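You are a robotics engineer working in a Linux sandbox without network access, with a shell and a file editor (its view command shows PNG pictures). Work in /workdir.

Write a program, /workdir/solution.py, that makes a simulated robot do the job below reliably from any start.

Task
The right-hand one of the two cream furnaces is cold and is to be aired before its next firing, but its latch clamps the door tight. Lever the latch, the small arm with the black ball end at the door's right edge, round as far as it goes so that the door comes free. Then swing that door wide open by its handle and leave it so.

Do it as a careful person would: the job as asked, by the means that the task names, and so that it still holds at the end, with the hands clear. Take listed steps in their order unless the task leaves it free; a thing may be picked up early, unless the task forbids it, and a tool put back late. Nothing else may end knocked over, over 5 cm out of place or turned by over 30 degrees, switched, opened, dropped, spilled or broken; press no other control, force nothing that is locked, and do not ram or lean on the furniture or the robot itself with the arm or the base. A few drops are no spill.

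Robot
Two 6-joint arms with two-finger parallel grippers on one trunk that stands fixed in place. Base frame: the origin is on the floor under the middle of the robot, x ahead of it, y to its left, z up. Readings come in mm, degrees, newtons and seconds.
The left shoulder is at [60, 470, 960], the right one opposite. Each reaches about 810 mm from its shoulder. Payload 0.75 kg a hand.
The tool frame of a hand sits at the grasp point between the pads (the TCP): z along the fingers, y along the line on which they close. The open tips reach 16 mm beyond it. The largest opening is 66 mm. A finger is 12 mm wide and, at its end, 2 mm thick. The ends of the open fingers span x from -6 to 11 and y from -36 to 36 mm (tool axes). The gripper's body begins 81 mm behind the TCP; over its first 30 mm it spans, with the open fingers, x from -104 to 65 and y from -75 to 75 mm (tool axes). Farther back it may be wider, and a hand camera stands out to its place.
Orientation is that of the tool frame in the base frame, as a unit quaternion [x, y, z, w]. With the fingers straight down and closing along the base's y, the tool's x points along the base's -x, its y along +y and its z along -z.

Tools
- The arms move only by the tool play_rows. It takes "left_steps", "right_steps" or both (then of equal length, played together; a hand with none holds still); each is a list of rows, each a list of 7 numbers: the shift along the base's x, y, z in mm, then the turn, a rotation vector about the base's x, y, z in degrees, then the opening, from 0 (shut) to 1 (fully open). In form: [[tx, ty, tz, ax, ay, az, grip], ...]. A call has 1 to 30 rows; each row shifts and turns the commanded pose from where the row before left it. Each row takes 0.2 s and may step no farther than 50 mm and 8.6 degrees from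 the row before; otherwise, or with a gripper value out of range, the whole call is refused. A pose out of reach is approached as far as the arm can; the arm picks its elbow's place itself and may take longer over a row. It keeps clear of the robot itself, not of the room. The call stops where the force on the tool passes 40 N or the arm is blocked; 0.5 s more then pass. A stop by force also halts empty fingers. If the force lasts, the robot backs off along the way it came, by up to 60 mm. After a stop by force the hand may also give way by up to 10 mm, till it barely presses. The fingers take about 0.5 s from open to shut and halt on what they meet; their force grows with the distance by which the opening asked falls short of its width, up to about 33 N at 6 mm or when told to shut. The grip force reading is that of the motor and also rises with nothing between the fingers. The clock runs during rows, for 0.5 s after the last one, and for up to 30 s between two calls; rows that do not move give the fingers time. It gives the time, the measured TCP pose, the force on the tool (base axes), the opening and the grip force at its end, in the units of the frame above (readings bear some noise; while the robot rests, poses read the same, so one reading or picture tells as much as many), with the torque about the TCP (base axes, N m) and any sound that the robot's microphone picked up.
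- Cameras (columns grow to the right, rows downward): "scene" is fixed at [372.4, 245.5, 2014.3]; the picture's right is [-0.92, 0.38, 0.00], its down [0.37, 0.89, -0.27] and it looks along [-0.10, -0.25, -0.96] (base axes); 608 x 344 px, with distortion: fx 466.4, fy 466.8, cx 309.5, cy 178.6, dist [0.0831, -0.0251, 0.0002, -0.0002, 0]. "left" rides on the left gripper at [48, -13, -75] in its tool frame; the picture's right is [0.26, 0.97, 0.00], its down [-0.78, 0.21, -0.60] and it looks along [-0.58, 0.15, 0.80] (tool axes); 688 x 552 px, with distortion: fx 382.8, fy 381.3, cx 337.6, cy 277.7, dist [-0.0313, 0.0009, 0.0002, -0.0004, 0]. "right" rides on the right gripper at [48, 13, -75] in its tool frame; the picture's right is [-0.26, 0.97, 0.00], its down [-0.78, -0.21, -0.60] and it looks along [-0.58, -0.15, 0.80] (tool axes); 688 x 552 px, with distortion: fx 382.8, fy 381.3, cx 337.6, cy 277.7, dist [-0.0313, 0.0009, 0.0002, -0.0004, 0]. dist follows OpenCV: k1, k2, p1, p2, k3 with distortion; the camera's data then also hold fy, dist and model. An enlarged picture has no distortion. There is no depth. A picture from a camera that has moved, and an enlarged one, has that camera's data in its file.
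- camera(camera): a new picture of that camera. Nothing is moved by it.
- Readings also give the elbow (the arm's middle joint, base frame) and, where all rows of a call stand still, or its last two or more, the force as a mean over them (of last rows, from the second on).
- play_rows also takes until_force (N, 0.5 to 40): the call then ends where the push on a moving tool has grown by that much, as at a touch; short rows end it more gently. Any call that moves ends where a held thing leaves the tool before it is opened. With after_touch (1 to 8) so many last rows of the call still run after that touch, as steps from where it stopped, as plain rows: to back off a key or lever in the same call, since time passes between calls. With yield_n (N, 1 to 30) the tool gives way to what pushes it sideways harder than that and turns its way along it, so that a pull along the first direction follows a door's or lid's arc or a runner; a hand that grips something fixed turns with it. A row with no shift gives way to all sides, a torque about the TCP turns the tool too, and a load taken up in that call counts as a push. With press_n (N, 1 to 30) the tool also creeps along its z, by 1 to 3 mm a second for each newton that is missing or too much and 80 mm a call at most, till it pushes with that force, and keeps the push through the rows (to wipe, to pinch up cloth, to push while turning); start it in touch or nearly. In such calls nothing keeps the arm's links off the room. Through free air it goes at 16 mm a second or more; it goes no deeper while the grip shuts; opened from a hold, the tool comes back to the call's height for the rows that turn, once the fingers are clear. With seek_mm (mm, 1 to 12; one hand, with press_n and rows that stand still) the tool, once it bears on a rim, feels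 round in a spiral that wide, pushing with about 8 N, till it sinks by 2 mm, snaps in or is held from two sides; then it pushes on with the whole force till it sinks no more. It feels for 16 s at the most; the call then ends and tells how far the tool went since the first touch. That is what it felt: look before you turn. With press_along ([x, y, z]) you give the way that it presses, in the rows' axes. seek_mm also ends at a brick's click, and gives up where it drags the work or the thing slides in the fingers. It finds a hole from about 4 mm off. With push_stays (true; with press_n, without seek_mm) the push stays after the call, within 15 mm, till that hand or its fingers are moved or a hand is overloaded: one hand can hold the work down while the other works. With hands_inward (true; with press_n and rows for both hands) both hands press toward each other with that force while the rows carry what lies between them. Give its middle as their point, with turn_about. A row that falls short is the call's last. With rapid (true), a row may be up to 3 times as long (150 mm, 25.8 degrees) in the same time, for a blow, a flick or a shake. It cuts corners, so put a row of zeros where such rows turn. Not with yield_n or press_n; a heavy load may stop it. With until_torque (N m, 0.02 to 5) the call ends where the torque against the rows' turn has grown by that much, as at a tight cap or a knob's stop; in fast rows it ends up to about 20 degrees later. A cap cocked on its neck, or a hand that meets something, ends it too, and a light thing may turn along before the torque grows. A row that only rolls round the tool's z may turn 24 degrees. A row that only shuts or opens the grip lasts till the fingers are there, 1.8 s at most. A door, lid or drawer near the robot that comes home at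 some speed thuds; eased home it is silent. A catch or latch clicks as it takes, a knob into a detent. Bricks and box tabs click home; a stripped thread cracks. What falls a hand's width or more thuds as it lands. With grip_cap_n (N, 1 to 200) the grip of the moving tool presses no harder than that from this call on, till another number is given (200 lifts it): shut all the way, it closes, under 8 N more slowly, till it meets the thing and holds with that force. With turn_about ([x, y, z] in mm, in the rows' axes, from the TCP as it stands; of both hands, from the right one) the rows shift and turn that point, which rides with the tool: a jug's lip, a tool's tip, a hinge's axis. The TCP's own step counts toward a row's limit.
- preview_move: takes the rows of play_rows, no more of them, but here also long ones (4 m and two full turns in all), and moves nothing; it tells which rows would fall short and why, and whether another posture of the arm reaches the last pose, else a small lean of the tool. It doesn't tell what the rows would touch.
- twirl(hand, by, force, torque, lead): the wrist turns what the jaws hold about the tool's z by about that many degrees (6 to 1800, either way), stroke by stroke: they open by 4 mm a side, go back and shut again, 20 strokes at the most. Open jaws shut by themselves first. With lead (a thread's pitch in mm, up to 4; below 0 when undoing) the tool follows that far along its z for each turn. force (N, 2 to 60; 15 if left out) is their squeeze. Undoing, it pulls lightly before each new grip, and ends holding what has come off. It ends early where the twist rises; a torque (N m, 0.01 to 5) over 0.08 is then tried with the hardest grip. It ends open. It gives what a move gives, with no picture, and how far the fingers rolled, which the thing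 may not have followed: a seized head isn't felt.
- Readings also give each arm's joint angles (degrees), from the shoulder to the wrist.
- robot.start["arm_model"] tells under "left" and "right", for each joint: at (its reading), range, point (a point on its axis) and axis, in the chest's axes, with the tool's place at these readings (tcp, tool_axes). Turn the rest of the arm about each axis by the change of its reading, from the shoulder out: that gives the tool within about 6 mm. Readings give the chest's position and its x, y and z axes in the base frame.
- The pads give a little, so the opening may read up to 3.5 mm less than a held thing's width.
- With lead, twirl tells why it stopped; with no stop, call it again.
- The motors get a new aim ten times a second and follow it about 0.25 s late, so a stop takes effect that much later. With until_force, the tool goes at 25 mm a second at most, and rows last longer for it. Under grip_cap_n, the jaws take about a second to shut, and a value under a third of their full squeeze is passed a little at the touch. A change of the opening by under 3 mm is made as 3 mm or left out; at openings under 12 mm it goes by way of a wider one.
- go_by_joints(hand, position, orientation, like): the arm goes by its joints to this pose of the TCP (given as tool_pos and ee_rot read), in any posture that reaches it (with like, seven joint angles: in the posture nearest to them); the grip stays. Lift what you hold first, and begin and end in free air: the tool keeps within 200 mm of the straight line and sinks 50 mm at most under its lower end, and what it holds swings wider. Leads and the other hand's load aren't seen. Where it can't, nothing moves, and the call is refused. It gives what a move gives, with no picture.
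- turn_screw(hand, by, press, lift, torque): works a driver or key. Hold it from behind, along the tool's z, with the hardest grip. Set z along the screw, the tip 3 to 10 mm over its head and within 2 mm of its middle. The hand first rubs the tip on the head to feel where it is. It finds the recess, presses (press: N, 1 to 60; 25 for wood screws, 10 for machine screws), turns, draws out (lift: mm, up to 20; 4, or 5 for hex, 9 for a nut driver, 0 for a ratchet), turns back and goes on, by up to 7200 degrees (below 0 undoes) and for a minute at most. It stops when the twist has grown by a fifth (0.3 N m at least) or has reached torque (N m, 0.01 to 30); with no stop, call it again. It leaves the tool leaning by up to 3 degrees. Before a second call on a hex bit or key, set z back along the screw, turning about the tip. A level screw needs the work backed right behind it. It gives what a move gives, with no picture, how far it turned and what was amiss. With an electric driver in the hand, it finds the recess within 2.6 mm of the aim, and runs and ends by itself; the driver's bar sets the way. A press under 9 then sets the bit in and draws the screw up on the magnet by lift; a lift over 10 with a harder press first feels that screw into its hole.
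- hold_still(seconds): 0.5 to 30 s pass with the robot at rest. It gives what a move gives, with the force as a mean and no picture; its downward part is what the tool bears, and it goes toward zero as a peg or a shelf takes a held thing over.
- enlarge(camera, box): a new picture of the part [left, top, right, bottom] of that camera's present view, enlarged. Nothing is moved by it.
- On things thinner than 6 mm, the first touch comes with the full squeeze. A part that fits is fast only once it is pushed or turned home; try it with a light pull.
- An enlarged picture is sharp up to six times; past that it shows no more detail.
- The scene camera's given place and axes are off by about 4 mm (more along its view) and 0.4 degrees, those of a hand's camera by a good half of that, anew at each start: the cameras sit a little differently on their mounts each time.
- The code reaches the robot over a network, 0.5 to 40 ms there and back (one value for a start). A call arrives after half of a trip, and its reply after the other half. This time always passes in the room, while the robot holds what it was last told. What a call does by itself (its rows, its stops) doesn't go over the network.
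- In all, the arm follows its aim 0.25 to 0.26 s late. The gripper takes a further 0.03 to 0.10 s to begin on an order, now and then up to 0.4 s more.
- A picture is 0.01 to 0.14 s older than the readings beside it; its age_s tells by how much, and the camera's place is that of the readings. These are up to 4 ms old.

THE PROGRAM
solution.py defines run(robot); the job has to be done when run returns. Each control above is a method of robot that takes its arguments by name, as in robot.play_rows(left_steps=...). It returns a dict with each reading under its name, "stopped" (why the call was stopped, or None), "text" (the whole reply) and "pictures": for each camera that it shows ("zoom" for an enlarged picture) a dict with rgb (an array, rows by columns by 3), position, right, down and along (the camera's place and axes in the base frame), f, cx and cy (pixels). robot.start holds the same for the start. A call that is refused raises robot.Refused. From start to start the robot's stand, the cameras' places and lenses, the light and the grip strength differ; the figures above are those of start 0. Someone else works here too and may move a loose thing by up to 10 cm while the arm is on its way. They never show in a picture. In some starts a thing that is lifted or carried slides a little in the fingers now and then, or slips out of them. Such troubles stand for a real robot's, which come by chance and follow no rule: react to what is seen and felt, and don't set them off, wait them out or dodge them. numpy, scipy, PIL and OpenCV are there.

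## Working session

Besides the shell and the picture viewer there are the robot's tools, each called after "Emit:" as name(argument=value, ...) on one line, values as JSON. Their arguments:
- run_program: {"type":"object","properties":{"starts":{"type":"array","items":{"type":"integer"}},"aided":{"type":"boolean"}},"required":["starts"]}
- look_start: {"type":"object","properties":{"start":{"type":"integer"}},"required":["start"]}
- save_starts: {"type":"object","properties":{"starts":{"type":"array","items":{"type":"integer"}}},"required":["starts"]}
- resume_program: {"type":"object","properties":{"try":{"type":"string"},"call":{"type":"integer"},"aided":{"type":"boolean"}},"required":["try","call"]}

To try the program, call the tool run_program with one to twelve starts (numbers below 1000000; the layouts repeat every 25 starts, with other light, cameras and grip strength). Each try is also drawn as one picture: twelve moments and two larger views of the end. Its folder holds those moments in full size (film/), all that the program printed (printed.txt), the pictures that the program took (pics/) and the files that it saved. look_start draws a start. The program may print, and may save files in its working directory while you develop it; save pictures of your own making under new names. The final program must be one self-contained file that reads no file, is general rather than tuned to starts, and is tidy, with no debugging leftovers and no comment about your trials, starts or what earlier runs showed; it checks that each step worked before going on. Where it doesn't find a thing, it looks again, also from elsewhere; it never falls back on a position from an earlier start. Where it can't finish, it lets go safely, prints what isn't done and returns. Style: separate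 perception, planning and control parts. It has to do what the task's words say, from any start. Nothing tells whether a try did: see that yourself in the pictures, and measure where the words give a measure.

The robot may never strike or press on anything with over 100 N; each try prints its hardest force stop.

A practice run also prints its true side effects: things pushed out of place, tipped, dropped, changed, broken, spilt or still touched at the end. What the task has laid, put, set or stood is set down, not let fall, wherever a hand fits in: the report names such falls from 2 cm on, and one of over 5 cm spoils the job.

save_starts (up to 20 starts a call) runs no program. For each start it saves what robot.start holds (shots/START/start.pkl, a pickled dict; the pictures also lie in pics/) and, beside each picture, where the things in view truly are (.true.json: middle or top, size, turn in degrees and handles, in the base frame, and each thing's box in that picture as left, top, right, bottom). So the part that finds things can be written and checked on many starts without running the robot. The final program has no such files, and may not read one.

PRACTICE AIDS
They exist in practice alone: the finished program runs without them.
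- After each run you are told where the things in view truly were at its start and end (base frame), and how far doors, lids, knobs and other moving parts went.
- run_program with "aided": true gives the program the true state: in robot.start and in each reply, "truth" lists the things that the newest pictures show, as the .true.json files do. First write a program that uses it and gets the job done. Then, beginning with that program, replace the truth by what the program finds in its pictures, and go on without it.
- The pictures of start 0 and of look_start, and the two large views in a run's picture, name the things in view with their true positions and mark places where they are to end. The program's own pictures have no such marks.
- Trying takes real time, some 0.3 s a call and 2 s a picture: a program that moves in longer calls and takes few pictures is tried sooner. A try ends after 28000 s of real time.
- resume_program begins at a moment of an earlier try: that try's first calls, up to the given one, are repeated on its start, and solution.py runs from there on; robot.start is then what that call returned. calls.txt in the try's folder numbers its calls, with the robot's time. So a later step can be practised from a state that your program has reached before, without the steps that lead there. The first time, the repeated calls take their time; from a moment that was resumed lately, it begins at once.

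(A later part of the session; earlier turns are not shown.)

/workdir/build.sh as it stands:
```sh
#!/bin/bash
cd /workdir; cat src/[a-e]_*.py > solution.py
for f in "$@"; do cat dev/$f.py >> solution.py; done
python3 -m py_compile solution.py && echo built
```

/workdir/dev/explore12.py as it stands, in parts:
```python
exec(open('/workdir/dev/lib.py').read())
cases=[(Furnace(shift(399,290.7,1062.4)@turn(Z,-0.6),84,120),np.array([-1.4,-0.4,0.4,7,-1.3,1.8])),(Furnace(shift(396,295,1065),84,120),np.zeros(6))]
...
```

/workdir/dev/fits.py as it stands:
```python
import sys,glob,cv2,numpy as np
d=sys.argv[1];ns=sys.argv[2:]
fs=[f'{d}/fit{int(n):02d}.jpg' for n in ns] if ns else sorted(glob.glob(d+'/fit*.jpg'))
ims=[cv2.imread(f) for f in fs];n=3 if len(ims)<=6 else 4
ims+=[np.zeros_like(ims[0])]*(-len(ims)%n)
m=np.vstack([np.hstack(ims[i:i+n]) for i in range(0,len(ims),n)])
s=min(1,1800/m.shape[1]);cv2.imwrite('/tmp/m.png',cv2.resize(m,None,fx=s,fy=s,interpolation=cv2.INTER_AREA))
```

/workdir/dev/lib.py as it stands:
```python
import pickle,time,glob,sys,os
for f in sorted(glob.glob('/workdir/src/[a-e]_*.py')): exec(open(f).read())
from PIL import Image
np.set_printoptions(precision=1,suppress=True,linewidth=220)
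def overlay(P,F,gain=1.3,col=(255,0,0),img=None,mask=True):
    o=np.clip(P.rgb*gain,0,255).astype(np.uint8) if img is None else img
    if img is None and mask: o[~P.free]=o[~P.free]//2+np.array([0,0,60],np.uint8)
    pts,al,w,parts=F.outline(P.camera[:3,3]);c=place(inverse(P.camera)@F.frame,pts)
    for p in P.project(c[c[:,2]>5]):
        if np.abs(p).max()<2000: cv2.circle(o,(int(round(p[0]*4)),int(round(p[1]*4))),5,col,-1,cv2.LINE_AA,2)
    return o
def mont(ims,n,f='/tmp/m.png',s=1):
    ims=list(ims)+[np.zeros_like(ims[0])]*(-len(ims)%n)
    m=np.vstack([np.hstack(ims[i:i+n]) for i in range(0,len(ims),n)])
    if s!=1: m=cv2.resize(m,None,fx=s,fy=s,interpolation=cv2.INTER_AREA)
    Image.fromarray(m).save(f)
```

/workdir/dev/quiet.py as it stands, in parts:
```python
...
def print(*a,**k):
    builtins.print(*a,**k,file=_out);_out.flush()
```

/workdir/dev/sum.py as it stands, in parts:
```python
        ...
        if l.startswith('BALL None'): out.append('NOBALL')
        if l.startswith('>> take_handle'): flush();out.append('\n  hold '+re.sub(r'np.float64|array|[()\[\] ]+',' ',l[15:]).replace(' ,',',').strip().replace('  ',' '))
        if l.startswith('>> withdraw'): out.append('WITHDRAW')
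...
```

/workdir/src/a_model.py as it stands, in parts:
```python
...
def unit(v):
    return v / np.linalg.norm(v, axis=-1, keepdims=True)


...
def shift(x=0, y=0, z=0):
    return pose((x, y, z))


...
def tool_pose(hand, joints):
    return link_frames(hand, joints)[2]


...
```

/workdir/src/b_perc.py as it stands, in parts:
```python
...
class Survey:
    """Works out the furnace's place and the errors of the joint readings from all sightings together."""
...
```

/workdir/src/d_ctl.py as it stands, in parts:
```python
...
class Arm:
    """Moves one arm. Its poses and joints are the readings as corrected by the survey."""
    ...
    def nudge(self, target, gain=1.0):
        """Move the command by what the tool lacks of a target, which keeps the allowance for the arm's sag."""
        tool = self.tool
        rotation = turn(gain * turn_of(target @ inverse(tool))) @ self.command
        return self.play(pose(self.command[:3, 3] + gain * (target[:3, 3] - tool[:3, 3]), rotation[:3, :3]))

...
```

```bash
cd /workdir && python3 dev/sum.py runs/033_*; grep -n "withdraw" -B14 -A4 runs/033_start45/out.txt | cut -c1-230
```

```text
033_start15 #1 m.92 e5 #2 m.87 e23 #3 m.88 e26 #4 m.91 e13 gap30.4 [18 pushes max 16 -> L120.0 D0.0] #6 m.93 e2 l120.3(g121.9) 
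  hold right  0., 28.,  30.0,  0.0,  0., 12. #7 m.89 e2 gap5.6 [11 pushes max 12 -> L120.0 D27.8] 
  hold left  27.5, 85.1,  40.0,  0.0,  3., 42. #9 m.78 e4 d27.5(g27.5) door 27.8>27.4@143.3 gap7.9 [18 pushes max 3 -> L120.0 D85.0] 
  hold left  84.5, 98.2,  55.0,  180.0,  -18., -39. #11 m.80 e7 d85.0(g84.5) gap7.3 [5 pushes max 3 -> L120.0 D98.1] #13 m.92 e9 d97.1(g97.8)
033_start17 #1 m.93 e3 #2 m.95 e51 #3 m.87 e6 #4 m.91 e4 gap30.2 [22 pushes max 21 -> L120.0 D0.0] #6 m.88 e3 l119.4(g125.8) 
  hold right  -0., 28.,  30.0,  0.0,  0., 12. #7 m.88 e3 gap5.8 [10 pushes max 4 -> L120.0 D28.1] 
  hold left  27.5, 80.2,  40.0,  0.0,  3., 24. #9 m.81 e3 d27.8(g27.5) gap7.9 [15 pushes max 3 -> L120.0 D80.7] 
  hold left  80.2, 95.1,  55.0,  180.0,  -15., -30. #11 m.88 e3 d79.9(g80.2) gap7.9 [5 pushes max 3 -> L120.0 D95.9] #13 m.86 e3 d95.1(g94.8)
033_start33 #1 m.93 e9 #2 m.92 e29 #3 m.91 e4 #4 m.93 e18 gap32.5 [21 pushes max 22 -> L120.0 D0.0] #6 m.90 e3 l120.7(g126.9) 
  hold right  -0., 28.,  30.0,  0.0,  0., 12. #7 m.90 e3 gap7.8 [10 pushes max 4 -> L120.0 D27.5] 
  hold left  27.4, 97.1,  40.0,  0.0,  -6., -42. #9 m.81 e2 d27.6(g27.4) gap7.8 SHORT [20 pushes max 3 -> L120.0 D96.5] #11 m.82 e7 d95.2(g95.9)
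033_start45 #1 m.94 e6 #2 m.91 e37 #3 m.86 e16 #4 m.91 e4 gap33.1 STOP40 STOP40 [16 pushes max 30 -> L21.1 D0.0] #6 m.94 e1 l22.6(g26.7) #7 m.91 e1 gap33.2 STOP40 STOP40 [10 pushes max 26 -> L32.2 D0.0] #9 m.92 e0 l32.0(g38.2) #10 m.87 e1 gap33.5 [18 pushes max 26 -> L120.0 D0.0] #12 m.91 e1 l119.7(g125.0) 
  hold right  -0., 28.,  30.0,  0.0,  0., 12. #13 m.88 e1 gap7.8 [10 pushes max 6 -> L120.0 D27.3] 
  hold left  27.4, 82.1,  40.0,  0.0,  3., 33. #15 m.83 e7 d27.2(g27.4) door 27.3>26.7@189.6 gap7.8 [17 pushes max 3 -> L120.0 D80.7] 
  hold left  81.6, 98.3,  55.0,  180.0,  -21., -36. #17 m.91 e11 d81.1(g81.6) door 80.7>77.7@230.6 door 77.7>77.3@231.3 gap0.0 WITHDRAW gap14.0 #19 m.93 e37 d75.0(g81.6) 
  hold left  75., 98.,  55.0,  180.0,  -24., -33. #20 m.87 e10 d76.0(g75.0) gap9.4 [7 pushes max 3 -> L120.0 D98.5] #22 m.89 e6 d97.1(g97.6)
033_start47 #1 m.93 e6 #2 m.93 e22 #3 m.88 e17 #4 m.91 e14 gap31.7 [20 pushes max 20 -> L120.0 D0.0] #6 m.90 e2 l119.6(g124.1) 
  hold right  -0., 28.,  30.0,  0.0,  0., 12. #7 m.88 e1 gap7.8 [10 pushes max 5 -> L120.0 D27.4] 
  hold left  27.4, 81.1,  40.0,  0.0,  3., 30. #9 m.81 e4 d27.2(g27.4) gap7.8 [16 pushes max 3 -> L120.0 D81.3] 
  hold left  80.9, 97.4,  55.0,  180.0,  -18., -33. #11 m.85 e3 d80.5(g80.9) gap7.8 [6 pushes max 3 -> L120.0 D97.8] #13 m.88 e4 d96.5(g97.0)
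033_start49 #1 m.94 e4 #2 m.90 e33 #3 m.85 e9 #4 m.92 e14 gap33.2 [17 pushes max 16 -> L120.0 D0.0] #6 m.91 e3 l119.7(g124.9) 
  hold right  -0., 28.,  30.0,  0.0,  0., 12. #7 m.89 e5 gap7.7 [10 pushes max 3 -> L120.0 D27.3] 
  hold left  27.5, 82.2,  40.0,  0.0,  3., 33. #9 m.77 e9 d26.6(g27.5) door 27.3>26.6@137.0 gap7.7 [17 pushes max 3 -> L120.0 D81.4] 
  hold left  81.8, 98.3,  55.0,  180.0,  -21., -33. #11 m.89 e8 d81.8(g81.8) gap7.7 SHORT [6 pushes max 3 -> L120.0 D97.0] STOPSTOP stopped in row 1 (left hand): the arm was blocked (arm  #13 m.92 e13 d95.5(g97.2)
232-  l  t 221.1 p [  46.4  363.9 1097.5] lag [ 0.2 -0.6  4.9] F [-1.7, -1.3, -8.5] gap 65.8 q [ 29. -73. 131.  31. 100.  42.] L 120.0 D 80.7 
233-FIT 17 match 0.91 door 81.1 latch 119.7 guess 81.6 119.7 dhandle [-3.7 -8.   5.9] drot [-0.6  0.3 -1.6] at [ 382.7  283.1 1066.9]
234-  l  t 223.2 p [  46.9  363.5 1097.7] lag [0.  0.1 4.5] F [0.3, -3.2, -3.7] gap 31.7 q [ 34. -73. 131.  29.  98.  45.] L 120.0 D 80.7 
235-  l  t 224.5 p [  53.4  352.9 1085.4] lag [-1.1 -1.8 -0.5] F [-1.5, 1.4, 6.9] gap 31.7 q [ 30. -70. 134.  32.  97.  80.] L 120.0 D 80.7 
236-  l  t 225.8 p [  52.9  341.3 1071. ] lag [ 2.8 -1.7 -1.8] F [-5.6, 5.1, 5.2] gap 31.7 q [ 45. -68. 137.  29.  88. 128.] L 120.0 D 80.7 
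237-  l  t 227.3 p [  52.8  308.7 1037.5] lag [ 0.2 -2.  -2.7] F [1.7, 7.6, 6.7] gap 31.7 q [ 73. -64. 143.  18.  68. 150.] L 120.0 D 80.7 
238-  l  t 228.0 p [  48.5  306.5 1036.7] lag [ 0.2 -1.3 -1.3] F [1.4, 6.7, 4.9] gap 31.7 q [ 75. -64. 143.  17.  67. 151.] L 120.0 D 80.7 
239-  l  t 228.8 p [  48.3  306.  1036.8] lag [-0.8 -0.6 -0.2] F [2.4, 2.0, 3.9] gap 31.7 q [ 75. -63. 143.  18.  67. 151.] L 120.0 D 80.7 
240-  l  t 229.5 p [  47.   305.9 1037. ] lag [-0.5  0.1  0.8] F [3.6, -1.4, 3.2] gap 31.7 q [ 75. -63. 143.  18.  67. 151.] L 120.0 D 80.7 
241-  l  t 230.6 p [  43.8  293.6 1025.2] lag [ 0.2 -0.8 -7. ] F [1.3, 9.0, 9.4] gap 31.4 q [ 81. -62. 146.  15.  60. 155.] L 120.0 D 77.7 
242-  l  t 231.3 p [  43.8  293.6 1015.1] lag [ 0.2 -1.3 -2.5] F [3.4, 7.4, 7.0] gap 31.6 q [ 82. -61. 147.  15.  60. 156.] L 120.0 D 77.3 
243-  l  t 232.1 p [  43.9  292.7 1014.5] lag [ 0.  -1.2  0.3] F [3.6, 5.8, 4.5] gap 31.7 q [ 82. -61. 147.  14.  59. 157.] L 120.0 D 77.3 
244-  l  t 232.8 p [  43.5  291.8 1015.9] lag [-0.  -0.5  1.6] F [-3.7, 1.1, 2.0] gap 31.4 q [ 81. -61. 147.  15.  59. 155.] L 120.0 D 77.2 
245-  l  t 234.3 p [  43.6  291.9 1015.8] lag [-0.1 -0.6  1.7] F [1.2, 2.0, 1.0] gap 0.0 q [ 81. -61. 147.  15.  59. 155.] L 120.0 D 77.2 
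246:>> withdraw
247->> release 14.0 45.0
248-HELD 18
249-  l push0.0 t 235.1 p [  43.9  291.9 1015.7] lag [-0.2 -1.1  3. ] F [0.9, -2.1, 4.2] gap 0.0 q [ 81. -61. 147.  15.  59. 155.] L 120.0 D 77.2 
250-  l  t 236.7 p [  43.9  291.9 1015.7] lag [-0.2 -1.1  3. ] F [0.2, -1.6, 4.3] gap 14.0 q [ 81. -61. 147.  15.  59. 155.] L 120.0 D 77.2 
```

```bash
cd /workdir && python3 dev/fits.py runs/033_start45 15 16 17 18 20 21; grep -n "blocked" -B12 -A6 runs/033_start49/out.txt | cut -c1-330
```

```text
164-  l  t 177.3 p [  57.5  300.9 1014.8] lag [ 0.6 -1.  -0.8] F [1.1, 5.6, 5.1] gap 31.8 q [ 74. -62. 147.  14.  63. 149.] L 120.0 D 81.4 
165-  l  t 178.8 p [  54.6  300.8 1013.5] lag [ 3.6 -0.8  0.6] F [-1.4, 4.6, 5.2] gap 7.7 q [ 75. -62. 147.  15.  63. 150.] L 120.0 D 81.2 
166-  l push3.0 t 180.4 p [  56.7  324.2 1013.8] lag [-1.3  0.7  0.9] F [10.2, -4.8, 8.4] gap 8.0 q [ 55. -67. 148.  25.  75. 129.] L 120.0 D 85.0 
167-  l push0.0 t 181.8 p [  57.   347.5 1013.3] lag [ 2.5 -0.2  1.7] F [-2.9, 4.6, 7.1] gap 8.0 q [ 24. -68. 148.  33.  95.  99.] L 120.0 D 89.1 
168-  l push0.0 t 183.1 p [  59.5  366.5 1013.3] lag [1.7 4.4 1.4] F [-8.7, -2.9, 5.2] gap 8.0 q [ -0. -65. 148.  31. 110.  72.] L 120.0 D 92.6 
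169-  l push2.4 t 184.3 p [  65.9  387.7 1013.6] lag [-0.6  2.6  0.8] F [0.3, -6.0, 1.0] gap 8.4 q [ -6. -58. 146.  25. 113.  54.] L 120.0 D 96.4 
170-  l push0.0 t 185.2 p [  67.   391.4 1013.4] lag [1.7 6.4 1.3] F [-1.3, -6.1, 0.4] gap 8.4 q [ -8. -57. 146.  24. 114.  51.] L 120.0 D 97.0 
171-     TEXT STOP ["left hand out of reach, approached as far as the arm can: row 2 (row 2: the arm would meet the robot's body; short by 4.0 mm and 1.0 degrees)"]
172->> release 20.0 45.0
173-HELD 12
174-  l push0.0 t 186.0 p [  67.   391.3 1013.4] lag [-0.1 -0.3  0.8] F [-1.6, 1.9, 0.1] gap 8.4 q [ -7. -57. 146.  24. 114.  51.] L 120.0 D 97.0 
175-  l  t 187.5 p [  65.8  392.1 1012.9] lag [ 1.  -1.   1.3] F [-5.2, 0.0, -5.0] gap 20.3 q [ -6. -57. 146.  23. 114.  50.] L 120.0 D 97.0 
176:  l  t 188.2 p [  65.7  392.3 1012.8] lag [11.1  9.4 22.4] F [-3.1, 2.5, 2.0] gap 20.3 q [ -6. -57. 146.  23. 114.  50.] L 120.0 D 97.0 STOP stopped in row 1 (left hand): the arm was blocked (arm near the robot's body); the commanded pose is now the measured one
177-  l  t 189.7 p [  81.5  409.5 1049. ] lag [2.1 1.9 1.2] F [-5.0, -5.0, -7.1] gap 20.3 q [-18. -53. 138.  20. 121.  41.] L 120.0 D 97.0 
178->> rest left
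179-  l  t 191.2 p [ 173.   469.4 1128.6] lag [3.6 0.6 3.6] F [-7.7, 1.4, -9.0] gap 20.3 q [  2. -45. 113.  -2. 108.   2.] L 120.0 D 97.0 
180-  l  t 193.0 p [ 173.9  470.2 1129.4] lag [ 2.7 -0.2  2.7] F [-7.0, 1.7, -8.7] gap 66.1 q [  1. -45. 112.  -2. 108.   1.] L 120.0 D 97.0 
181-<< pull_door [ 389.2  295.5 1065.6] [0.  0.  0.4] 97.19115840465855 119.73653110266844 {'left': array([-1.6, -0.4,  0.2,  2.4,  1.8, -0.9]), 'right': array([ 0. , -0.2,  0.6,  2.7, -1.8,  1.1])}
182->> door_is_wide_open
```

View /tmp/m.png

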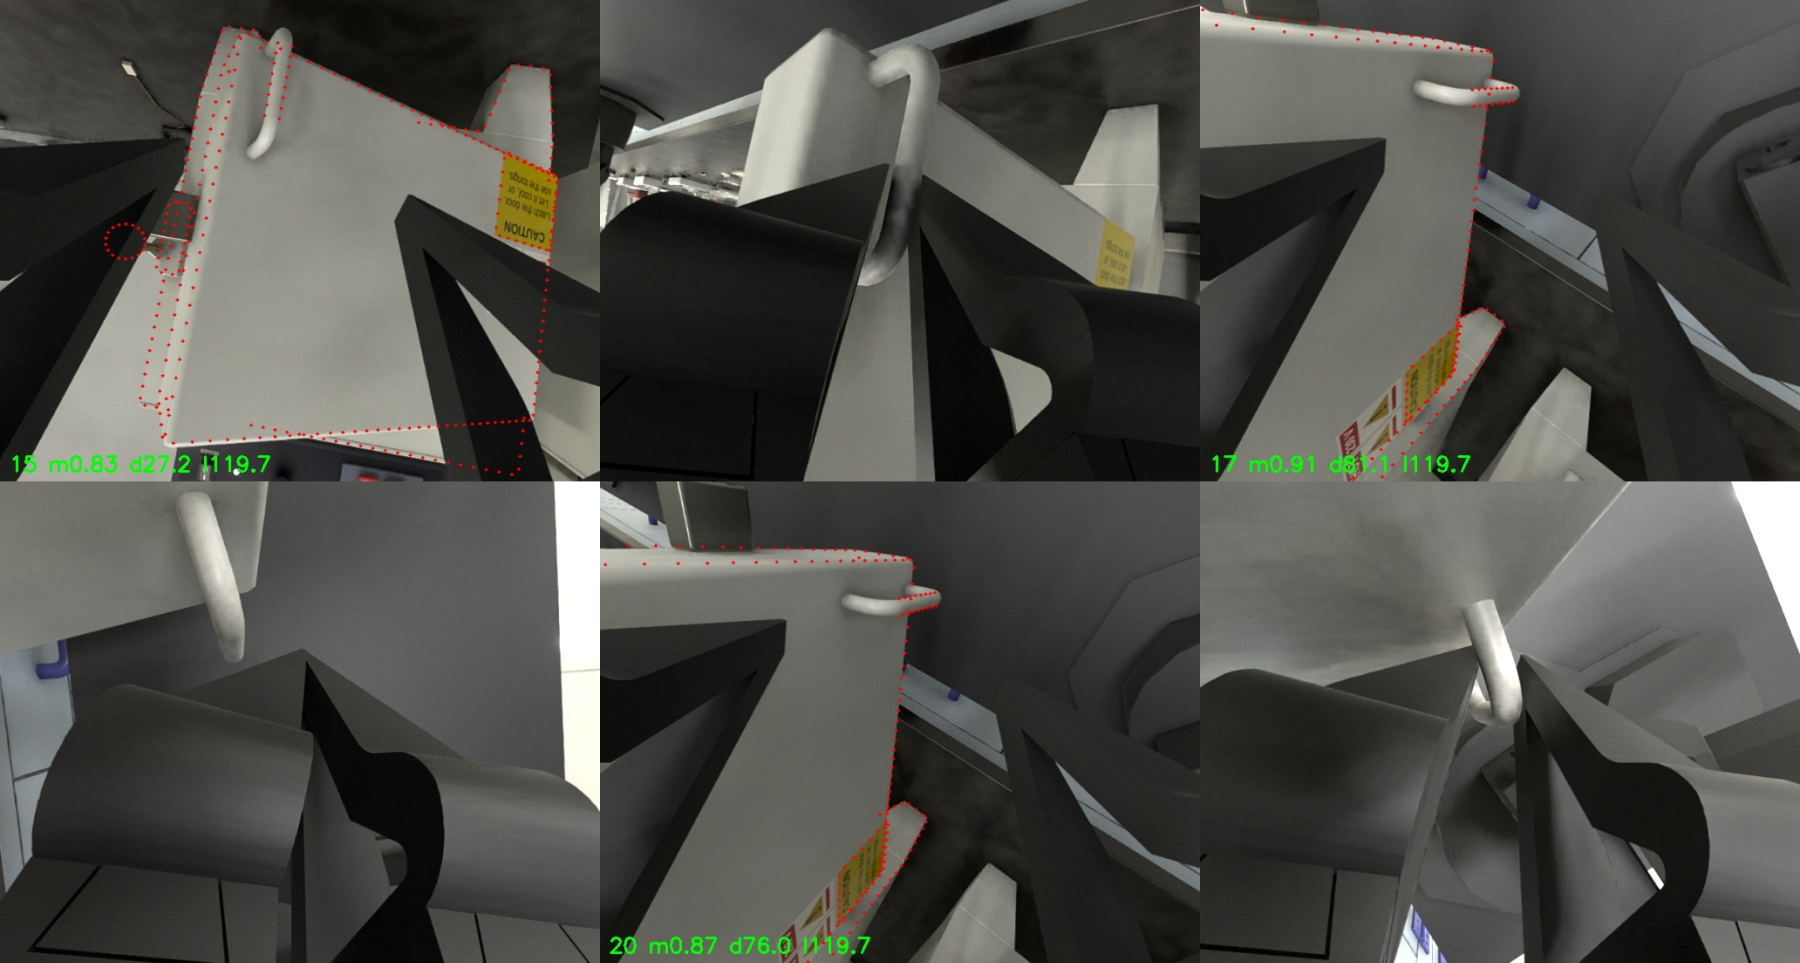

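```bash
cd /workdir && cat > dev/centring.py <<'E'
exec(open('/workdir/dev/lib.py').read())
import re
for d in sys.argv[1:]:
    prev=None;hold=None
    for l in open(d+'/out.txt'):
        if l.startswith('>> take_handle'): hold=re.sub(r'np.float64|array|[()\[\] ]+',' ',l[15:]).replace(' ,',',').strip().replace('  ',' ');D0=None
        m=re.match(r'\s+([lr]) (push\S+)? ?t (\S+) p \[([^]]*)\] lag \[([^]]*)\] F \[([^]]*)\] gap (\S+) q \[([^]]*)\] L (\S+) D (\S+)',l)
        if not m: continue
        h=m.group(1);p=np.array(m.group(4).split(),float);g=float(m.group(7));q=np.array(m.group(8).split(),float);D=m.group(10)
        if hold and D0 is None: D0=D
        if hold and prev and g<17 and prev[1]>25:
            T=tool_pose('left' if h=='l' else 'right',q)
            print(d[5:],hold,'shift tool',T[:3,:3].T@(p-prev[0]),'gap',g,'door',D0,prev[2],D);hold=None
        prev=(p,g,D)
E
python3 dev/centring.py runs/027_* runs/029_* runs/030_* runs/033_* | grep -v "right"; sed -n '/FIT 20/,/HELD/p' runs/033_start45/out.txt | cut -c1-200 | head -14; grep "<< pull_door" runs/033_start45/out.txt | cut -c1-300
```

```text
027_start19 left  27.5, 84.1,  40.0,  0.0,  3., 42. shift tool [-1.3 -0.7  1. ] gap 7.5 door 27.1 27.1 26.9
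027_start19 left  83.6, 98.3,  55.0,  180.0,  -24., -30. shift tool [0.8 4.8 1.3] gap 7.8 door 84.5 84.5 84.1
027_start2 left  27.5, 77.2,  40.0,  0.0,  3., 3. shift tool [ 0.5 -3.  -0.5] gap 7.9 door 27.0 27.0 27.2
027_start2 left  76.6, 98.2,  55.0,  180.0,  -21., -24. shift tool [0.4 3.2 1.7] gap 7.6 door 77.9 77.9 77.8
027_start5 left  27.4, 110.,  10.0,  0.0,  0., 21. shift tool [0.  1.2 1.2] gap 7.6 door 27.6 27.6 27.4
027_start8 left  27.5, 84.1,  40.0,  0.0,  3., 39. shift tool [-2.3  5.4  2.9] gap 7.8 door 27.9 27.9 27.2
027_start8 left  83.6, 98.3,  55.0,  180.0,  -27., -36. shift tool [-0.4 -1.7 -0.2] gap 9.2 door 82.9 82.9 82.9
029_start0 left  27.5, 110.,  10.0,  0.0,  0., 36. shift tool [ 0.5 -0.1  0.7] gap 4.5 door 27.5 27.5 27.4
029_start10 left  27.5, 110.,  40.0,  0.0,  3., 9. shift tool [-0.9  0.5  0.5] gap 8.0 door 27.7 27.7 27.6
029_start13 left  27.4, 110.,  10.0,  0.0,  0., 21. shift tool [-0.1 -0.3  0.6] gap 4.8 door 27.6 27.6 27.5
029_start17 left  27.4, 83.1,  40.0,  0.0,  3., 36. shift tool [-0.3  1.4  0.8] gap 7.9 door 27.9 27.9 27.8
029_start17 left  82.9, 98.4,  55.0,  180.0,  -24., -24. shift tool [-0.8 -3.1  0.3] gap 7.9 door 83.7 83.7 83.7
029_start20 left  27.5, 85.1,  40.0,  0.0,  3., 42. shift tool [-3.   5.3  3.6] gap 7.8 door 26.9 26.9 26.1
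029_start20 left  84.5, 99.2,  55.0,  180.0,  -27., -36. shift tool [-0.5 -2.3  0.4] gap 8.5 door 84.5 84.5 84.5
029_start22 left  27.4, 80.2,  40.0,  0.0,  3., 24. shift tool [-1.4 -0.1  0.4] gap 7.3 door 27.1 27.1 27.0
029_start22 left  80.2, 98.1,  55.0,  180.0,  -24., -30. shift tool [0.4 2.  1.1] gap 7.7 door 81.0 81.0 80.8
029_start24 left  27.4, 81.1,  40.0,  0.0,  3., 27. shift tool [-0.5  0.7  0.1] gap 7.8 door 27.8 27.8 27.7
029_start24 left  80.9, 98.4,  55.0,  180.0,  -24., -36. shift tool [1.3 7.  1.8] gap 7.8 door 81.2 80.9 80.5
029_start4 left  27.3, 110.,  40.0,  0.0,  3., 12. shift tool [-0.8 -0.8  0.6] gap 7.8 door 26.5 26.5 26.4
030_start15 left  27.3, 98.,  40.0,  0.0,  -6., -42. shift tool [-0.8  1.3  1.5] gap 7.9 door 27.5 27.5 27.3
030_start17 left  27.4, 84.1,  40.0,  0.0,  3., 42. shift tool [-0.   0.8  1.3] gap 7.9 door 27.8 27.8 27.7
030_start17 left  84.1, 94.1,  55.0,  180.0,  -21., -36. shift tool [-0.7 -3.3  0.3] gap 7.9 door 84.7 84.7 84.8
030_start27 left  27.5, 83.2,  40.0,  0.0,  3., 36. shift tool [-0.5  1.8  1.6] gap 7.8 door 27.2 27.2 27.0
030_start27 left  83., 98.,  55.0,  180.0,  -21., -36. shift tool [1.1 3.7 2. ] gap 7.1 door 82.4 82.4 82.2
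030_start33 left  27.5, 81.2,  40.0,  0.0,  3., 30. shift tool [-0.2 -1.  -0. ] gap 7.8 door 28.0 28.0 28.1
030_start33 left  80.7, 97.3,  55.0,  180.0,  -21., -30. shift tool [0.  1.1 0.7] gap 7.8 door 81.4 81.4 81.3
030_start42 left  27.6, 77.2,  40.0,  0.0,  0., 0. shift tool [-0.1 -0.4  0. ] gap 7.8 door 28.1 28.1 28.1
030_start42 left  77., 94.5,  55.0,  180.0,  -21., -36. shift tool [0.3 0.5 0.3] gap 7.6 door 77.8 77.8 77.7
030_start44 left  27.4, 85.1,  40.0,  0.0,  3., 42. shift tool [-2.3  2.6  2.5] gap 7.8 door 26.9 26.9 26.4
030_start44 left  84.7, 98.3,  55.0,  180.0,  -24., -33. shift tool [-0.3 -1.9  0. ] gap 7.8 door 84.0 84.0 84.0
033_start15 left  27.5, 85.1,  40.0,  0.0,  3., 42. shift tool [-1.4  1.1  1.7] gap 7.9 door 27.8 27.8 27.4
033_start15 left  84.5, 98.2,  55.0,  180.0,  -18., -39. shift tool [ 0.1 -0.6  0.3] gap 7.3 door 85.0 85.0 85.0
033_start17 left  27.5, 80.2,  40.0,  0.0,  3., 24. shift tool [1.9 0.7 1.3] gap 7.9 door 28.1 28.1 28.0
033_start17 left  80.2, 95.1,  55.0,  180.0,  -15., -30. shift tool [0.2 1.3 0.4] gap 7.9 door 80.7 80.7 80.7
033_start33 left  27.4, 97.1,  40.0,  0.0,  -6., -42. shift tool [-0.2 -0.3  0.1] gap 7.8 door 27.5 27.5 27.5
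033_start45 left  27.4, 82.1,  40.0,  0.0,  3., 33. shift tool [-2.6  2.7  2.9] gap 7.8 door 27.3 27.3 26.7
033_start45 left  81.6, 98.3,  55.0,  180.0,  -21., -36. shift tool [-0.2 -0.1  0. ] gap 0.0 door 80.7 77.2 77.2
033_start45 left  75., 98.,  55.0,  180.0,  -24., -33. shift tool [0.5 0.5 1.1] gap 9.4 door 77.2 77.2 77.1
033_start47 left  27.4, 81.1,  40.0,  0.0,  3., 30. shift tool [ 0.1 -0.3 -0.1] gap 7.8 door 27.4 27.4 27.5
033_start47 left  80.9, 97.4,  55.0,  180.0,  -18., -33. shift tool [0.1 1.7 0.9] gap 7.8 door 81.3 81.3 81.3
033_start49 left  27.5, 82.2,  40.0,  0.0,  3., 33. shift tool [-2.3  4.4  3.2] gap 7.7 door 27.3 27.3 26.6
033_start49 left  81.8, 98.3,  55.0,  180.0,  -21., -33. shift tool [-0.1  2.9  1.4] gap 7.7 door 81.4 81.4 81.2
FIT 20 match 0.87 door 76.0 latch 119.7 guess 75.0 119.7 dhandle [7.7 6.8 1.2] drot [-0.  -0.3  0.7] at [ 393.6  302.2 1065.4]
  l  t 270.1 p [  44.4  324.4 1101.6] lag [ 0.6 -0.   0.5] F [-5.3, -1.0, 9.3] gap 31.4 q [126. -62. 130. -21.  82. 127.] L 120.0 D 77.2 
  l  t 271.2 p [  44.6  323.  1079.8] lag [-0.1 -2.8 -1.9] F [-1.5, 6.9, 6.0] gap 31.4 q [104. -63. 133.  -5.  76. 144.] L 120.0 D 77.2 
  l  t 272.4 p [  54.7  303.6 1071.5] lag [ 0.4 -2.6 -2.2] F [-2.8, 5.4, 5.5] gap 31.4 q [ 80. -62. 136.  12.  70. 161.] L 120.0 D 77.2 
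  l  t 274.0 p [  59.4  282.9 1033.6] lag [-0.2 -2.6 -2. ] F [1.5, 5.7, 6.8] gap 31.4 q [ 79. -58. 142.  13.  61. 158.] L 120.0 D 77.2 
  l  t 275.1 p [  58.4  268.3 1012.7] lag [-1.3 -2.5 -1.7] F [0.1, 4.6, 6.7] gap 31.4 q [ 82. -55. 145.  12.  54. 160.] L 120.0 D 77.2 
  l  t 276.6 p [  57.8  267.3 1012.1] lag [-0.6 -1.5 -1.1] F [5.7, 3.3, 8.9] gap 9.4 q [ 82. -54. 146.  12.  53. 161.] L 120.0 D 77.1 
  l push3.0 t 278.0 p [  59.1  290.1 1012.1] lag [-3.2  1.4  1.5] F [2.7, -11.1, 4.9] gap 9.4 q [ 74. -60. 147.  17.  60. 150.] L 120.0 D 81.1 
  l push0.0 t 279.1 p [  60.6  313.  1011.9] lag [-1.4 -0.1  2.5] F [3.3, -8.9, 4.3] gap 9.4 q [ 57. -64. 148.  27.  71. 130.] L 120.0 D 84.9 
  l push0.0 t 280.4 p [  57.8  337.8 1011.7] lag [ 4.5 -2.   2.3] F [-10.9, -1.0, 2.2] gap 9.4 q [ 34. -66. 148.  34.  88. 106.] L 120.0 D 88.9 
  l push0.0 t 282.0 p [  57.4  361.5 1012.4] lag [ 3.9 -0.7  1. ] F [-12.3, 5.8, 2.9] gap 9.4 q [  5. -66. 148.  35. 106.  79.] L 120.0 D 92.9 
  l push0.0 t 283.3 p [  63.3  381.9 1011.6] lag [-0.8  2.9  1.4] F [-1.3, -5.8, -0.3] gap 10.8 q [ -4. -60. 147.  29. 112.  59.] L 120.0 D 96.3 
  l push0.0 t 284.2 p [  66.5  394.4 1011.1] lag [0.6 1.8 1.9] F [-5.0, -7.0, 0.0] gap 11.0 q [ -9. -57. 146.  25. 114.  50.] L 120.0 D 98.4 
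>> release 20.0 45.0
<< pull_door [ 386.1  296.8 1062.6] [0.  0.  0.5] 27.434088834002154 119.68497118762147 {'left': array([-1.3,  0. ,  0.4,  0.2,  2.3, -2.1]), 'right': array([ 1.3,  0.1,  0.4, -0.1, -1. ,  1.3])}
<< pull_door [ 386.1  296.8 1062.6] [0.  0.  0.5] 97.62828605737705 119.68497118762147 {'left': array([-1.3,  0. ,  0.4,  0.2,  2.3, -2.1]), 'right': array([ 1.3,  0.1,  0.4, -0.1, -1. ,  1.3])}
```

```bash
cd /workdir && grep -nE " 18[5-9]\.[0-9] s" runs/033_start49/calls.txt | cut -c1-200; cat > dev/rel.py <<'E'


def run(robot):
    arm=Arm(robot,'left',Survey());arm.opening=20.0;held=arm.tool
    print(arm.read_joints,arm.gap)
    for name,d in (('along',-held[:3,2]),('up',Z),('mix',unit(0.3*Z-held[:3,2])),('mix2',unit(0.6*Z-held[:3,2])),('-y',-Y),('+x',X)):
        print(name,d.round(2),robot.preview_move(left_steps=[[*(8*d).tolist(),0,0,0,20/66]]*3)['text'][:200])
    for k in range(3):
        ok=arm.nudge(held@shift(z=-25));print(ok,arm.reading['stopped'],(arm.tool-held)[:3,3])
        if ok: break
E
./build.sh rel
```

```text
152:152 185.2 s play_rows
153:153 185.2 s camera
154:154 186.0 s play_rows
155:155 187.5 s play_rows
156:156 188.2 s play_rows
157:157 189.7 s play_rows
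built
```

Emit:
resume_program(try="033_start49", call=155, aided=true)

```text
start 49: the program crashed; ended at 188 s after 0 calls; force stops 0; side effects: none; picture: runs/034_start49/film.png
truly, at the start (base frame, mm): right furnace latch middle [352.0, -81.0, 1066.0], turned to -0.0 degrees (shut 0.0, open 120.0); right furnace door middle [396.0, 108.0, 1073.0], turned to 0.0 degrees (shut 0.0, open 110.0); left furnace latch middle [352.0, 453.0, 1066.0], turned to -0.0 degrees (shut 0.0, open 120.0); left furnace door middle [396.0, 642.0, 1073.0], turned to 0.0 degrees (shut 0.0, open 110.0); left furnace controller power switch middle [483.0, 499.0, 1367.0], turned to 24.0 degrees (shut 0.0, open 24.0); left furnace controller heat dial middle [474.0, 599.0, 1366.0], turned to 0.0 degrees (shut 0.0, open 120.0); left furnace controller stop key middle [481.0, 709.0, 1342.0], slid to -0.0 (shut 0.0, open 3.0); right furnace controller start key middle [481.0, 208.0, 1342.0], slid to -0.0 (shut 0.0, open 3.0); left furnace controller start key middle [481.0, 742.0, 1342.0], slid to -0.0 (shut 0.0, open 3.0); right furnace controller stop key middle [481.0, 175.0, 1342.0], slid to -0.0 (shut 0.0, open 3.0); left furnace controller middle [644.0, 634.0, 1360.0], turned -90.0 degrees
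truly, at the end (base frame, mm): right furnace latch middle [352.0, -114.0, 1085.0], turned to 120.0 degrees (shut 0.0, open 120.0); right furnace door middle [210.0, 318.0, 1073.0], turned to 97.0 degrees (shut 0.0, open 110.0); left furnace latch middle [352.0, 453.0, 1066.0], turned to -0.0 degrees (shut 0.0, open 120.0); left furnace door middle [396.0, 642.0, 1073.0], turned to 0.0 degrees (shut 0.0, open 110.0)
truly, parts that move: right furnace latch turns from 0 (shut) to 120 (open) degrees: -0 at the start, -0 to 120 on the way, 120 at the end; right furnace door turns from 0 (shut) to 110 (open) degrees: 0 at the start, 0 to 97 on the way, 97 at the end; left furnace latch turns from 0 (shut) to 120 (open) degrees: -0 at the start, -0 to -0 on the way, -0 at the end; left furnace door turns from 0 (shut) to 110 (open) degrees: 0 at the start, 0 to 0 on the way, 0 at the end; left furnace controller power switch turns from 0 (shut) to 24 (open) degrees: 24 at the start, 24 to 24 on the way, 24 at the end; left furnace controller heat dial turns from 0 (shut) to 120 (open) degrees: 0 at the start, 0 to 0 on the way, 0 at the end; left furnace controller stop key slides from 0 (shut) to 3 (open) mm: -0 at the start, -0 to -0 on the way, -0 at the end; right furnace controller start key slides from 0 (shut) to 3 (open) mm: -0 at the start, -0 to -0 on the way, -0 at the end
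Traceback (most recent call last):
  File "solution.py", line 1111, in run
    arm=Arm(robot,'left',Survey());arm.opening=20.0;held=arm.tool
  File "solution.py", line 739, in __init__
    self.view = Picture(robot.start["pictures"][hand], self.read_tool, self.tool, FULL_GAP)
                        ~~~~~~~~~~~~~~~~~~~~~~~^^^^^^
KeyError: 'left'
```

```bash
cd /workdir && sed -i "s/^    arm=Arm(robot,'left',Survey());/    robot.start['pictures']=robot.camera(camera='left')['pictures'];arm=Arm(robot,'left',Survey());/" dev/rel.py && ./build.sh rel
```

```text
built
```

Emit:
resume_program(try="033_start49", call=155, aided=true)

```text
start 49: the program ran to its end; ended at 189 s after 9 calls; force stops 0; side effects: none; picture: runs/035_start49/film.png
truly, at the start (base frame, mm): right furnace latch middle [352.0, -81.0, 1066.0], turned to -0.0 degrees (shut 0.0, open 120.0); right furnace door middle [396.0, 108.0, 1073.0], turned to 0.0 degrees (shut 0.0, open 110.0); left furnace latch middle [352.0, 453.0, 1066.0], turned to -0.0 degrees (shut 0.0, open 120.0); left furnace door middle [396.0, 642.0, 1073.0], turned to 0.0 degrees (shut 0.0, open 110.0); left furnace controller power switch middle [483.0, 499.0, 1367.0], turned to 24.0 degrees (shut 0.0, open 24.0); left furnace controller heat dial middle [474.0, 599.0, 1366.0], turned to 0.0 degrees (shut 0.0, open 120.0); left furnace controller stop key middle [481.0, 709.0, 1342.0], slid to -0.0 (shut 0.0, open 3.0); right furnace controller start key middle [481.0, 208.0, 1342.0], slid to -0.0 (shut 0.0, open 3.0); left furnace controller start key middle [481.0, 742.0, 1342.0], slid to -0.0 (shut 0.0, open 3.0); right furnace controller stop key middle [481.0, 175.0, 1342.0],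 slid to -0.0 (shut 0.0, open 3.0); left furnace controller middle [644.0, 634.0, 1360.0], turned -90.0 degrees
truly, at the end (base frame, mm): right furnace latch middle [352.0, -114.0, 1085.0], turned to 120.0 degrees (shut 0.0, open 120.0); right furnace door middle [210.0, 318.0, 1073.0], turned to 97.0 degrees (shut 0.0, open 110.0); left furnace latch middle [352.0, 453.0, 1066.0], turned to -0.0 degrees (shut 0.0, open 120.0); left furnace door middle [396.0, 642.0, 1073.0], turned to 0.0 degrees (shut 0.0, open 110.0)
truly, parts that move: right furnace latch turns from 0 (shut) to 120 (open) degrees: -0 at the start, -0 to 120 on the way, 120 at the end; right furnace door turns from 0 (shut) to 110 (open) degrees: 0 at the start, 0 to 97 on the way, 97 at the end; left furnace latch turns from 0 (shut) to 120 (open) degrees: -0 at the start, -0 to -0 on the way, -0 at the end; left furnace door turns from 0 (shut) to 110 (open) degrees: 0 at the start, 0 to 0 on the way, 0 at the end; left furnace controller power switch turns from 0 (shut) to 24 (open) degrees: 24 at the start, 24 to 24 on the way, 24 at the end; left furnace controller heat dial turns from 0 (shut) to 120 (open) degrees: 0 at the start, 0 to 0 on the way, 0 at the end; left furnace controller stop key slides from 0 (shut) to 3 (open) mm: -0 at the start, -0 to -0 on the way, -0 at the end; right furnace controller start key slides from 0 (shut) to 3 (open) mm: -0 at the start, -0 to -0 on the way, -0 at the end
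[ -6.2 -57.3 146.2  23.3 113.9  50.3] 20.3
along [0.35 0.4  0.85] every row is in reach
up [0. 0. 1.] every row is in reach
mix [0.27 0.32 0.91] every row is in reach
mix2 [0.23 0.26 0.94] every row is in reach
-y [-0. -1. -0.] every row is in reach
+x [1. 0. 0.] every row is in reach
False stopped in row 1 (left hand): the arm was blocked (arm near the robot's body); the commanded pose is now the measured one [-2.00000000e-01  5.68434189e-14 -1.13686838e-13]
True None [ 8.3  9.  19.8]
```

```bash
cd /workdir && sed -n '/>> take_ball/,/>> pull_door/p' runs/033_start45/out.txt | grep -E "push|gap 3|BALL|FIT" | cut -c1-175 | sed 's/  r //; s/D -0.0//; s/STOP.*/STOP/'
```

```text
FIT 4 match 0.91 door -0.0 latch -0.0 guess -0.0 -0.0 dhandle [ 0.3  3.6 -1.5] drot [0.2 0.3 0.1] at [ 386.1  299.  1062.3]
BALL [ 0.7 -3.8 72.9] moved [ 0.8  0.2 -0. ]
BALL [ 0.1 -1.6 32.2] moved [-1.5 -0.4 -0.3]
BALL [ 3.3 -0.2  3.9] moved [-0.3 -0.  -0.2]
BALL [ 4.7 -0.9  0.4] moved [-0.1 -0.1  0.2]
BALL [ 4.3  0.4 -0.8] moved [-0.2  0.  -0.2]
 t 51.8 p [ 319.4  -69.9 1059.1] lag [ 0.7 -0.3  9. ] F [-2.0, -7.0, -0.2] gap 33.1 q [  80.   19.  104.   86.  -81. -163.] L 0.5 D 0.0 
push14.0 t 52.7 p [ 319.3  -70.8 1059.9] lag [ 1.1 -3.4 32.7] F [-0.8, -8.5, -14.7] gap 33.2 q [  80.   19.  104.   86.  -82. -158.] L 0.5 D 0.0 
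push17.8 t 53.6 p [ 319.3  -71.9 1061. ] lag [ 1.6 -4.3 38.9] F [-0.9, -2.5, -17.4] gap 33.2 q [  80.   19.  104.   86.  -82. -154.] L 1.5 D 0.0 
push20.9 t 54.5 p [ 319.9  -73.  1061.5] lag [ 1.9 -5.8 44.8] F [-3.2, 1.4, -20.9] gap 33.1 q [  80.   19.  104.   86.  -82. -148.] L 2.1 D 0.0 
push24.8 t 55.2 p [ 320.   -73.1 1063.4] lag [ 2.5 -8.4 50.2] F [-3.0, 2.3, -26.1] gap 32.9 q [  80.   19.  104.   86.  -83. -143.] L 6.1 D 0.0 
push26.6 t 56.1 p [ 321.2  -73.9 1064.5] lag [  3.  -11.3  53.3] F [-1.6, 11.2, -25.4] gap 32.5 q [  80.   19.  104.   85.  -83. -136.] L 8.8 D 0.0 
push29.4 t 57.1 p [ 322.2  -74.6 1065.4] lag [  3.4 -14.4  57.6] F [0.1, 13.9, -29.5] gap 31.7 q [  80.   19.  104.   85.  -83. -130.] L 10.3 D 0.0 
push30.0 t 57.8 p [ 323.4  -75.  1066.3] lag [  3.2 -16.2  58. ] F [1.0, 18.8, -29.7] gap 31.0 q [  80.   19.  104.   85.  -83. -124.] L 12.9 D 0.0 
push30.0 t 58.9 p [ 323.8  -75.8 1067.4] lag [  3.6 -17.2  57.1] F [0.2, -0.7, -1.8] gap 30.7 q [  80.   19.  104.   85.  -83. -120.] L 15.3 D 0.0 STOP
push28.5 t 60.0 p [ 323.9  -76.3 1068.2] lag [  4.2 -17.9  54. ] F [0.4, 21.9, -33.0] gap 30.7 q [  80.   18.  104.   85.  -83. -115.] L 18.0 D 0.0 
push26.7 t 60.8 p [ 324.3  -76.5 1068.5] lag [  4.  -17.8  51. ] F [1.4, 24.6, -31.3] gap 30.7 q [  80.   18.  104.   85.  -83. -111.] L 19.0 D 0.0 
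push24.8 t 61.5 p [ 324.5  -76.8 1068.6] lag [  3.5 -16.5  48. ] F [2.6, 23.5, -29.1] gap 30.6 q [  80.   18.  104.   85.  -84. -108.] L 19.4 D 0.0 
push24.0 t 62.2 p [ 324.7  -77.  1068.9] lag [  3.2 -16.   46.5] F [1.3, 20.7, -29.1] gap 30.5 q [  80.   18.  104.   85.  -84. -106.] L 20.5 D 0.0 
push24.2 t 63.0 p [ 324.9  -77.1 1069. ] lag [  3.3 -16.8  46.6] F [2.2, 25.3, -27.9] gap 30.5 q [  80.   18.  104.   85.  -84. -103.] L 20.8 D 0.0 
push23.3 t 63.7 p [ 325.   -77.5 1068.7] lag [  3.  -15.9  45.6] F [2.5, 26.3, -27.7] gap 30.5 q [  80.   18.  104.   85.  -84. -101.] L 20.9 D 0.0 
push22.2 t 64.6 p [ 325.2  -77.6 1068.8] lag [  2.4 -14.6  43.8] F [1.1, -1.3, -3.4] gap 30.4 q [ 79.  18. 104.  85. -84. -99.] L 21.1 D 0.0 STOP
BALL [-2.2 -1.4 -6.6] moved [-6.6  0.5  2.4]
push0.0 t 65.3 p [ 325.2  -77.6 1068.8] lag [-0.1 -0.3  5.3] F [1.2, -1.2, -2.8] gap 30.4 q [ 79.  18. 104.  85. -84. -99.] L 21.1 D 0.0 
FIT 6 match 0.94 door -0.0 latch 22.6 guess -0.0 26.7 dhandle [ 0.7  0.2 -0.2] drot [ 0.1 -0.3 -0.1] at [ 387.1  296.7 1063.4]
FIT 7 match 0.91 door -0.0 latch 22.6 guess -0.0 22.6 dhandle [ 0.6  1.  -0.5] drot [ 0.3 -0.2 -0. ] at [ 386.6  297.3 1064.1]
BALL [-2.9 -5.2 72.1] moved [0.9 0.9 0.5]
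BALL [ 3.3 -0.9 33. ] moved [-1.2 -0.3 -0.2]
BALL [ 3.2 -0.1  3.5] moved [-0.8 -0.1 -0.4]
BALL [ 3.3 -0.2  0.3] moved [ 0.3  0.  -0.1]
 t 78.5 p [ 318.8  -71.7 1070.8] lag [0.9 1.3 7.7] F [-1.0, -11.3, 0.6] gap 33.2 q [  80.   17.  104.   86.  -81. -142.] L 21.0 D 0.0 
push14.0 t 79.5 p [ 318.7  -73.4 1070.9] lag [  4.8 -10.1  30.1] F [-1.3, 6.8, -12.4] gap 33.4 q [  80.   17.  104.   86.  -82. -137.] L 21.1 D 0.0 
push17.7 t 80.2 p [ 318.9  -74.7 1071.6] lag [  6.1 -12.5  35.4] F [-2.5, 5.3, -16.9] gap 33.4 q [  80.   17.  104.   86.  -82. -132.] L 22.7 D 0.0 
push20.7 t 81.1 p [ 318.8  -75.9 1072.4] lag [  7.7 -15.4  39.3] F [-2.7, 14.6, -17.8] gap 33.4 q [  80.   17.  104.   86.  -83. -126.] L 25.1 D 0.0 
push23.5 t 82.0 p [ 319.3  -77.1 1073.1] lag [  8.9 -18.5  42.6] F [-1.9, 25.5, -18.8] gap 33.2 q [  80.   17.  104.   86.  -83. -120.] L 27.3 D 0.0 
push25.6 t 82.8 p [ 319.9  -77.9 1073.9] lag [  9.7 -21.6  44.5] F [-2.3, 30.6, -20.4] gap 32.9 q [  80.   17.  104.   86.  -83. -114.] L 29.9 D 0.0 
push25.2 t 83.6 p [ 321.1  -78.9 1073.8] lag [  9.  -21.9  43.6] F [0.0, 31.8, -20.3] gap 32.4 q [  80.   17.  104.   86.  -83. -108.] L 31.1 D 0.0 
push24.3 t 84.6 p [ 322.1  -79.3 1073.8] lag [  7.9 -21.5  42.2] F [0.9, -1.2, -1.7] gap 31.6 q [  80.   17.  104.   85.  -83. -104.] L 31.7 D 0.0 STOP
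push22.8 t 85.7 p [ 323.   -79.8 1073.6] lag [  6.5 -19.9  40.5] F [2.2, 29.3, -25.3] gap 31.2 q [  80.   17.  104.   85.  -83. -102.] L 32.1 D 0.0 
push21.4 t 86.3 p [ 323.1  -79.7 1073.7] lag [  5.9 -18.8  38.6] F [-0.5, -0.8, -1.0] gap 31.1 q [  80.   17.  104.   85.  -83. -101.] L 32.2 D 0.0 STOP
BALL [-1.8 -1.8 -5. ] moved [-5.1  0.   2.4]
push0.0 t 87.1 p [ 323.1  -79.6 1073.7] lag [-0.1 -0.4  5.2] F [0.8, -3.1, -5.5] gap 31.0 q [  80.   17.  104.   85.  -83. -101.] L 32.2 D 0.0 
FIT 9 match 0.92 door -0.0 latch 32.0 guess -0.0 38.2 dhandle [ 0.1 -0.   0.2] drot [-0.1  0.  -0. ] at [ 386.7  296.7 1061.9]
FIT 10 match 0.87 door -0.0 latch 32.0 guess -0.0 32.0 dhandle [-0.4  0.6  0.6] drot [ 0.3  0.1 -0. ] at [ 386.1  296.9 1064.6]
BALL [-3.7 -5.2 72.4] moved [1.1 0.3 0.2]
BALL [ 3.3 -0.6 33.5] moved [-0.9  0.  -0.3]
BALL [ 4.3 -0.6  1.7] moved [-1.1  0.  -0.4]
 t 99.7 p [ 316.8  -73.4 1076.4] lag [0.6 1.2 6.6] F [-3.0, -13.2, 0.2] gap 33.5 q [  80.   16.  104.   86.  -81. -133.] L 32.1 D 0.0 
push14.0 t 100.7 p [ 316.7  -74.8 1076.3] lag [  6.3 -13.   27.8] F [-0.6, 16.1, -10.0] gap 33.6 q [  80.   16.  104.   86.  -82. -128.] L 32.3 D 0.0 
push17.9 t 101.4 p [ 316.9  -76.2 1077. ] lag [  8.  -16.   32.5] F [-1.7, 15.2, -13.9] gap 33.6 q [  80.   16.  104.   86.  -82. -124.] L 33.9 D 0.0 
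push20.6 t 102.3 p [ 316.8  -78.  1077. ] lag [  9.8 -18.6  35.9] F [-2.9, 24.5, -13.6] gap 33.7 q [  80.   16.  104.   86.  -83. -117.] L 35.8 D 0.0 
push23.6 t 103.2 p [ 316.7  -79.6 1077.3] lag [ 11.7 -21.7  39.1] F [-4.3, 24.5, -16.9] gap 33.6 q [  80.   16.  104.   86.  -83. -111.] L 38.0 D 0.0 
push26.3 t 104.2 p [ 316.7  -81.5 1079.2] lag [ 13.5 -24.6  39.6] F [-5.4, 33.0, -18.1] gap 33.5 q [  80.   16.  105.   86.  -83. -105.] L 43.8 D 0.0 
push25.3 t 105.1 p [ 317.   -84.7 1082. ] lag [ 14.  -24.5  33.5] F [-4.9, 34.6, -14.6] gap 33.5 q [ 80.  15. 105.  86. -83. -95.] L 53.4 D 0.0 
push22.8 t 106.2 p [ 317.   -87.7 1082. ] lag [ 14.  -24.8  27.1] F [-6.5, 31.6, -10.7] gap 33.6 q [ 80.  14. 106.  86. -83. -85.] L 58.1 D 0.0 
push22.9 t 107.1 p [ 317.1  -89.3 1081.8] lag [ 14.5 -27.   24.2] F [-5.1, 33.5, -9.9] gap 33.6 q [ 80.  14. 107.  86. -83. -76.] L 62.0 D 0.0 
push23.3 t 107.8 p [ 317.1  -91.9 1082.7] lag [ 14.9 -26.7  21.4] F [-3.4, 35.2, -7.1] gap 33.5 q [ 80.  14. 107.  85. -83. -69.] L 68.0 D 0.0 
push22.9 t 108.7 p [ 317.4  -95.4 1083.8] lag [ 14.6 -26.2  15.8] F [-3.9, 35.3, -3.5] gap 33.6 q [ 80.  13. 108.  85. -82. -59.] L 77.2 D 0.0 
push21.0 t 109.7 p [ 317.7  -99.3 1084. ] lag [ 13.  -24.1   9. ] F [-3.4, 32.8, 1.9] gap 33.5 q [ 80.  12. 109.  85. -82. -49.] L 86.2 D 0.0 
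push18.8 t 110.6 p [ 318.  -102.5 1083.7] lag [ 11.  -21.9   3.1] F [-0.1, 34.1, 5.1] gap 33.6 q [ 80.  12. 110.  84. -82. -39.] L 94.1 D 0.0 
push18.0 t 111.5 p [ 318.2 -105.6 1083.3] lag [  9.7 -20.4  -1.4] F [-2.1, 30.0, 7.9] gap 33.4 q [ 80.  11. 112.  84. -82. -28.] L 102.1 D 0.0 
push17.6 t 112.5 p [ 318.5 -107.5 1082.1] lag [  8.4 -19.8  -5.1] F [0.6, 28.6, 10.4] gap 33.4 q [ 80.  11. 112.  84. -82. -18.] L 109.1 D 0.0 
push18.6 t 113.4 p [ 318.3 -110.8 1080.8] lag [  8.5 -18.6  -8.5] F [2.0, 30.5, 13.0] gap 33.2 q [ 79.  10. 113.  84. -82.  -9.] L 117.7 D 0.0 
push17.6 t 114.3 p [ 318.5 -109.8 1079.9] lag [  6.6 -19.6 -12.6] F [7.1, 33.8, 16.1] gap 32.5 q [ 79.  10. 114.  83. -81.   1.] L 120.0 D 0.0 
push16.6 t 115.1 p [ 318.5 -108.9 1079.8] lag [  6.3 -19.6 -10.9] F [6.2, 31.0, 12.7] gap 32.0 q [ 79.  10. 114.  83. -81.   4.] L 120.0 D 0.0 
BALL [-7.5 -2.   0.5] moved [ 0.7 -7.5  2. ]
push0.0 t 116.3 p [ 318.2 -108.1 1079.7] lag [ 0.2 -1.1  5. ] F [3.2, -6.0, 1.8] gap 31.9 q [ 79.  10. 114.  82. -80.   5.] L 120.0 D 0.0 
FIT 12 match 0.91 door -0.0 latch 119.7 guess -0.0 125.0 dhandle [ 1.3 -0.   0.6] drot [ 0.1 -0.2  0.1] at [ 386.5  296.8 1063.6]
```

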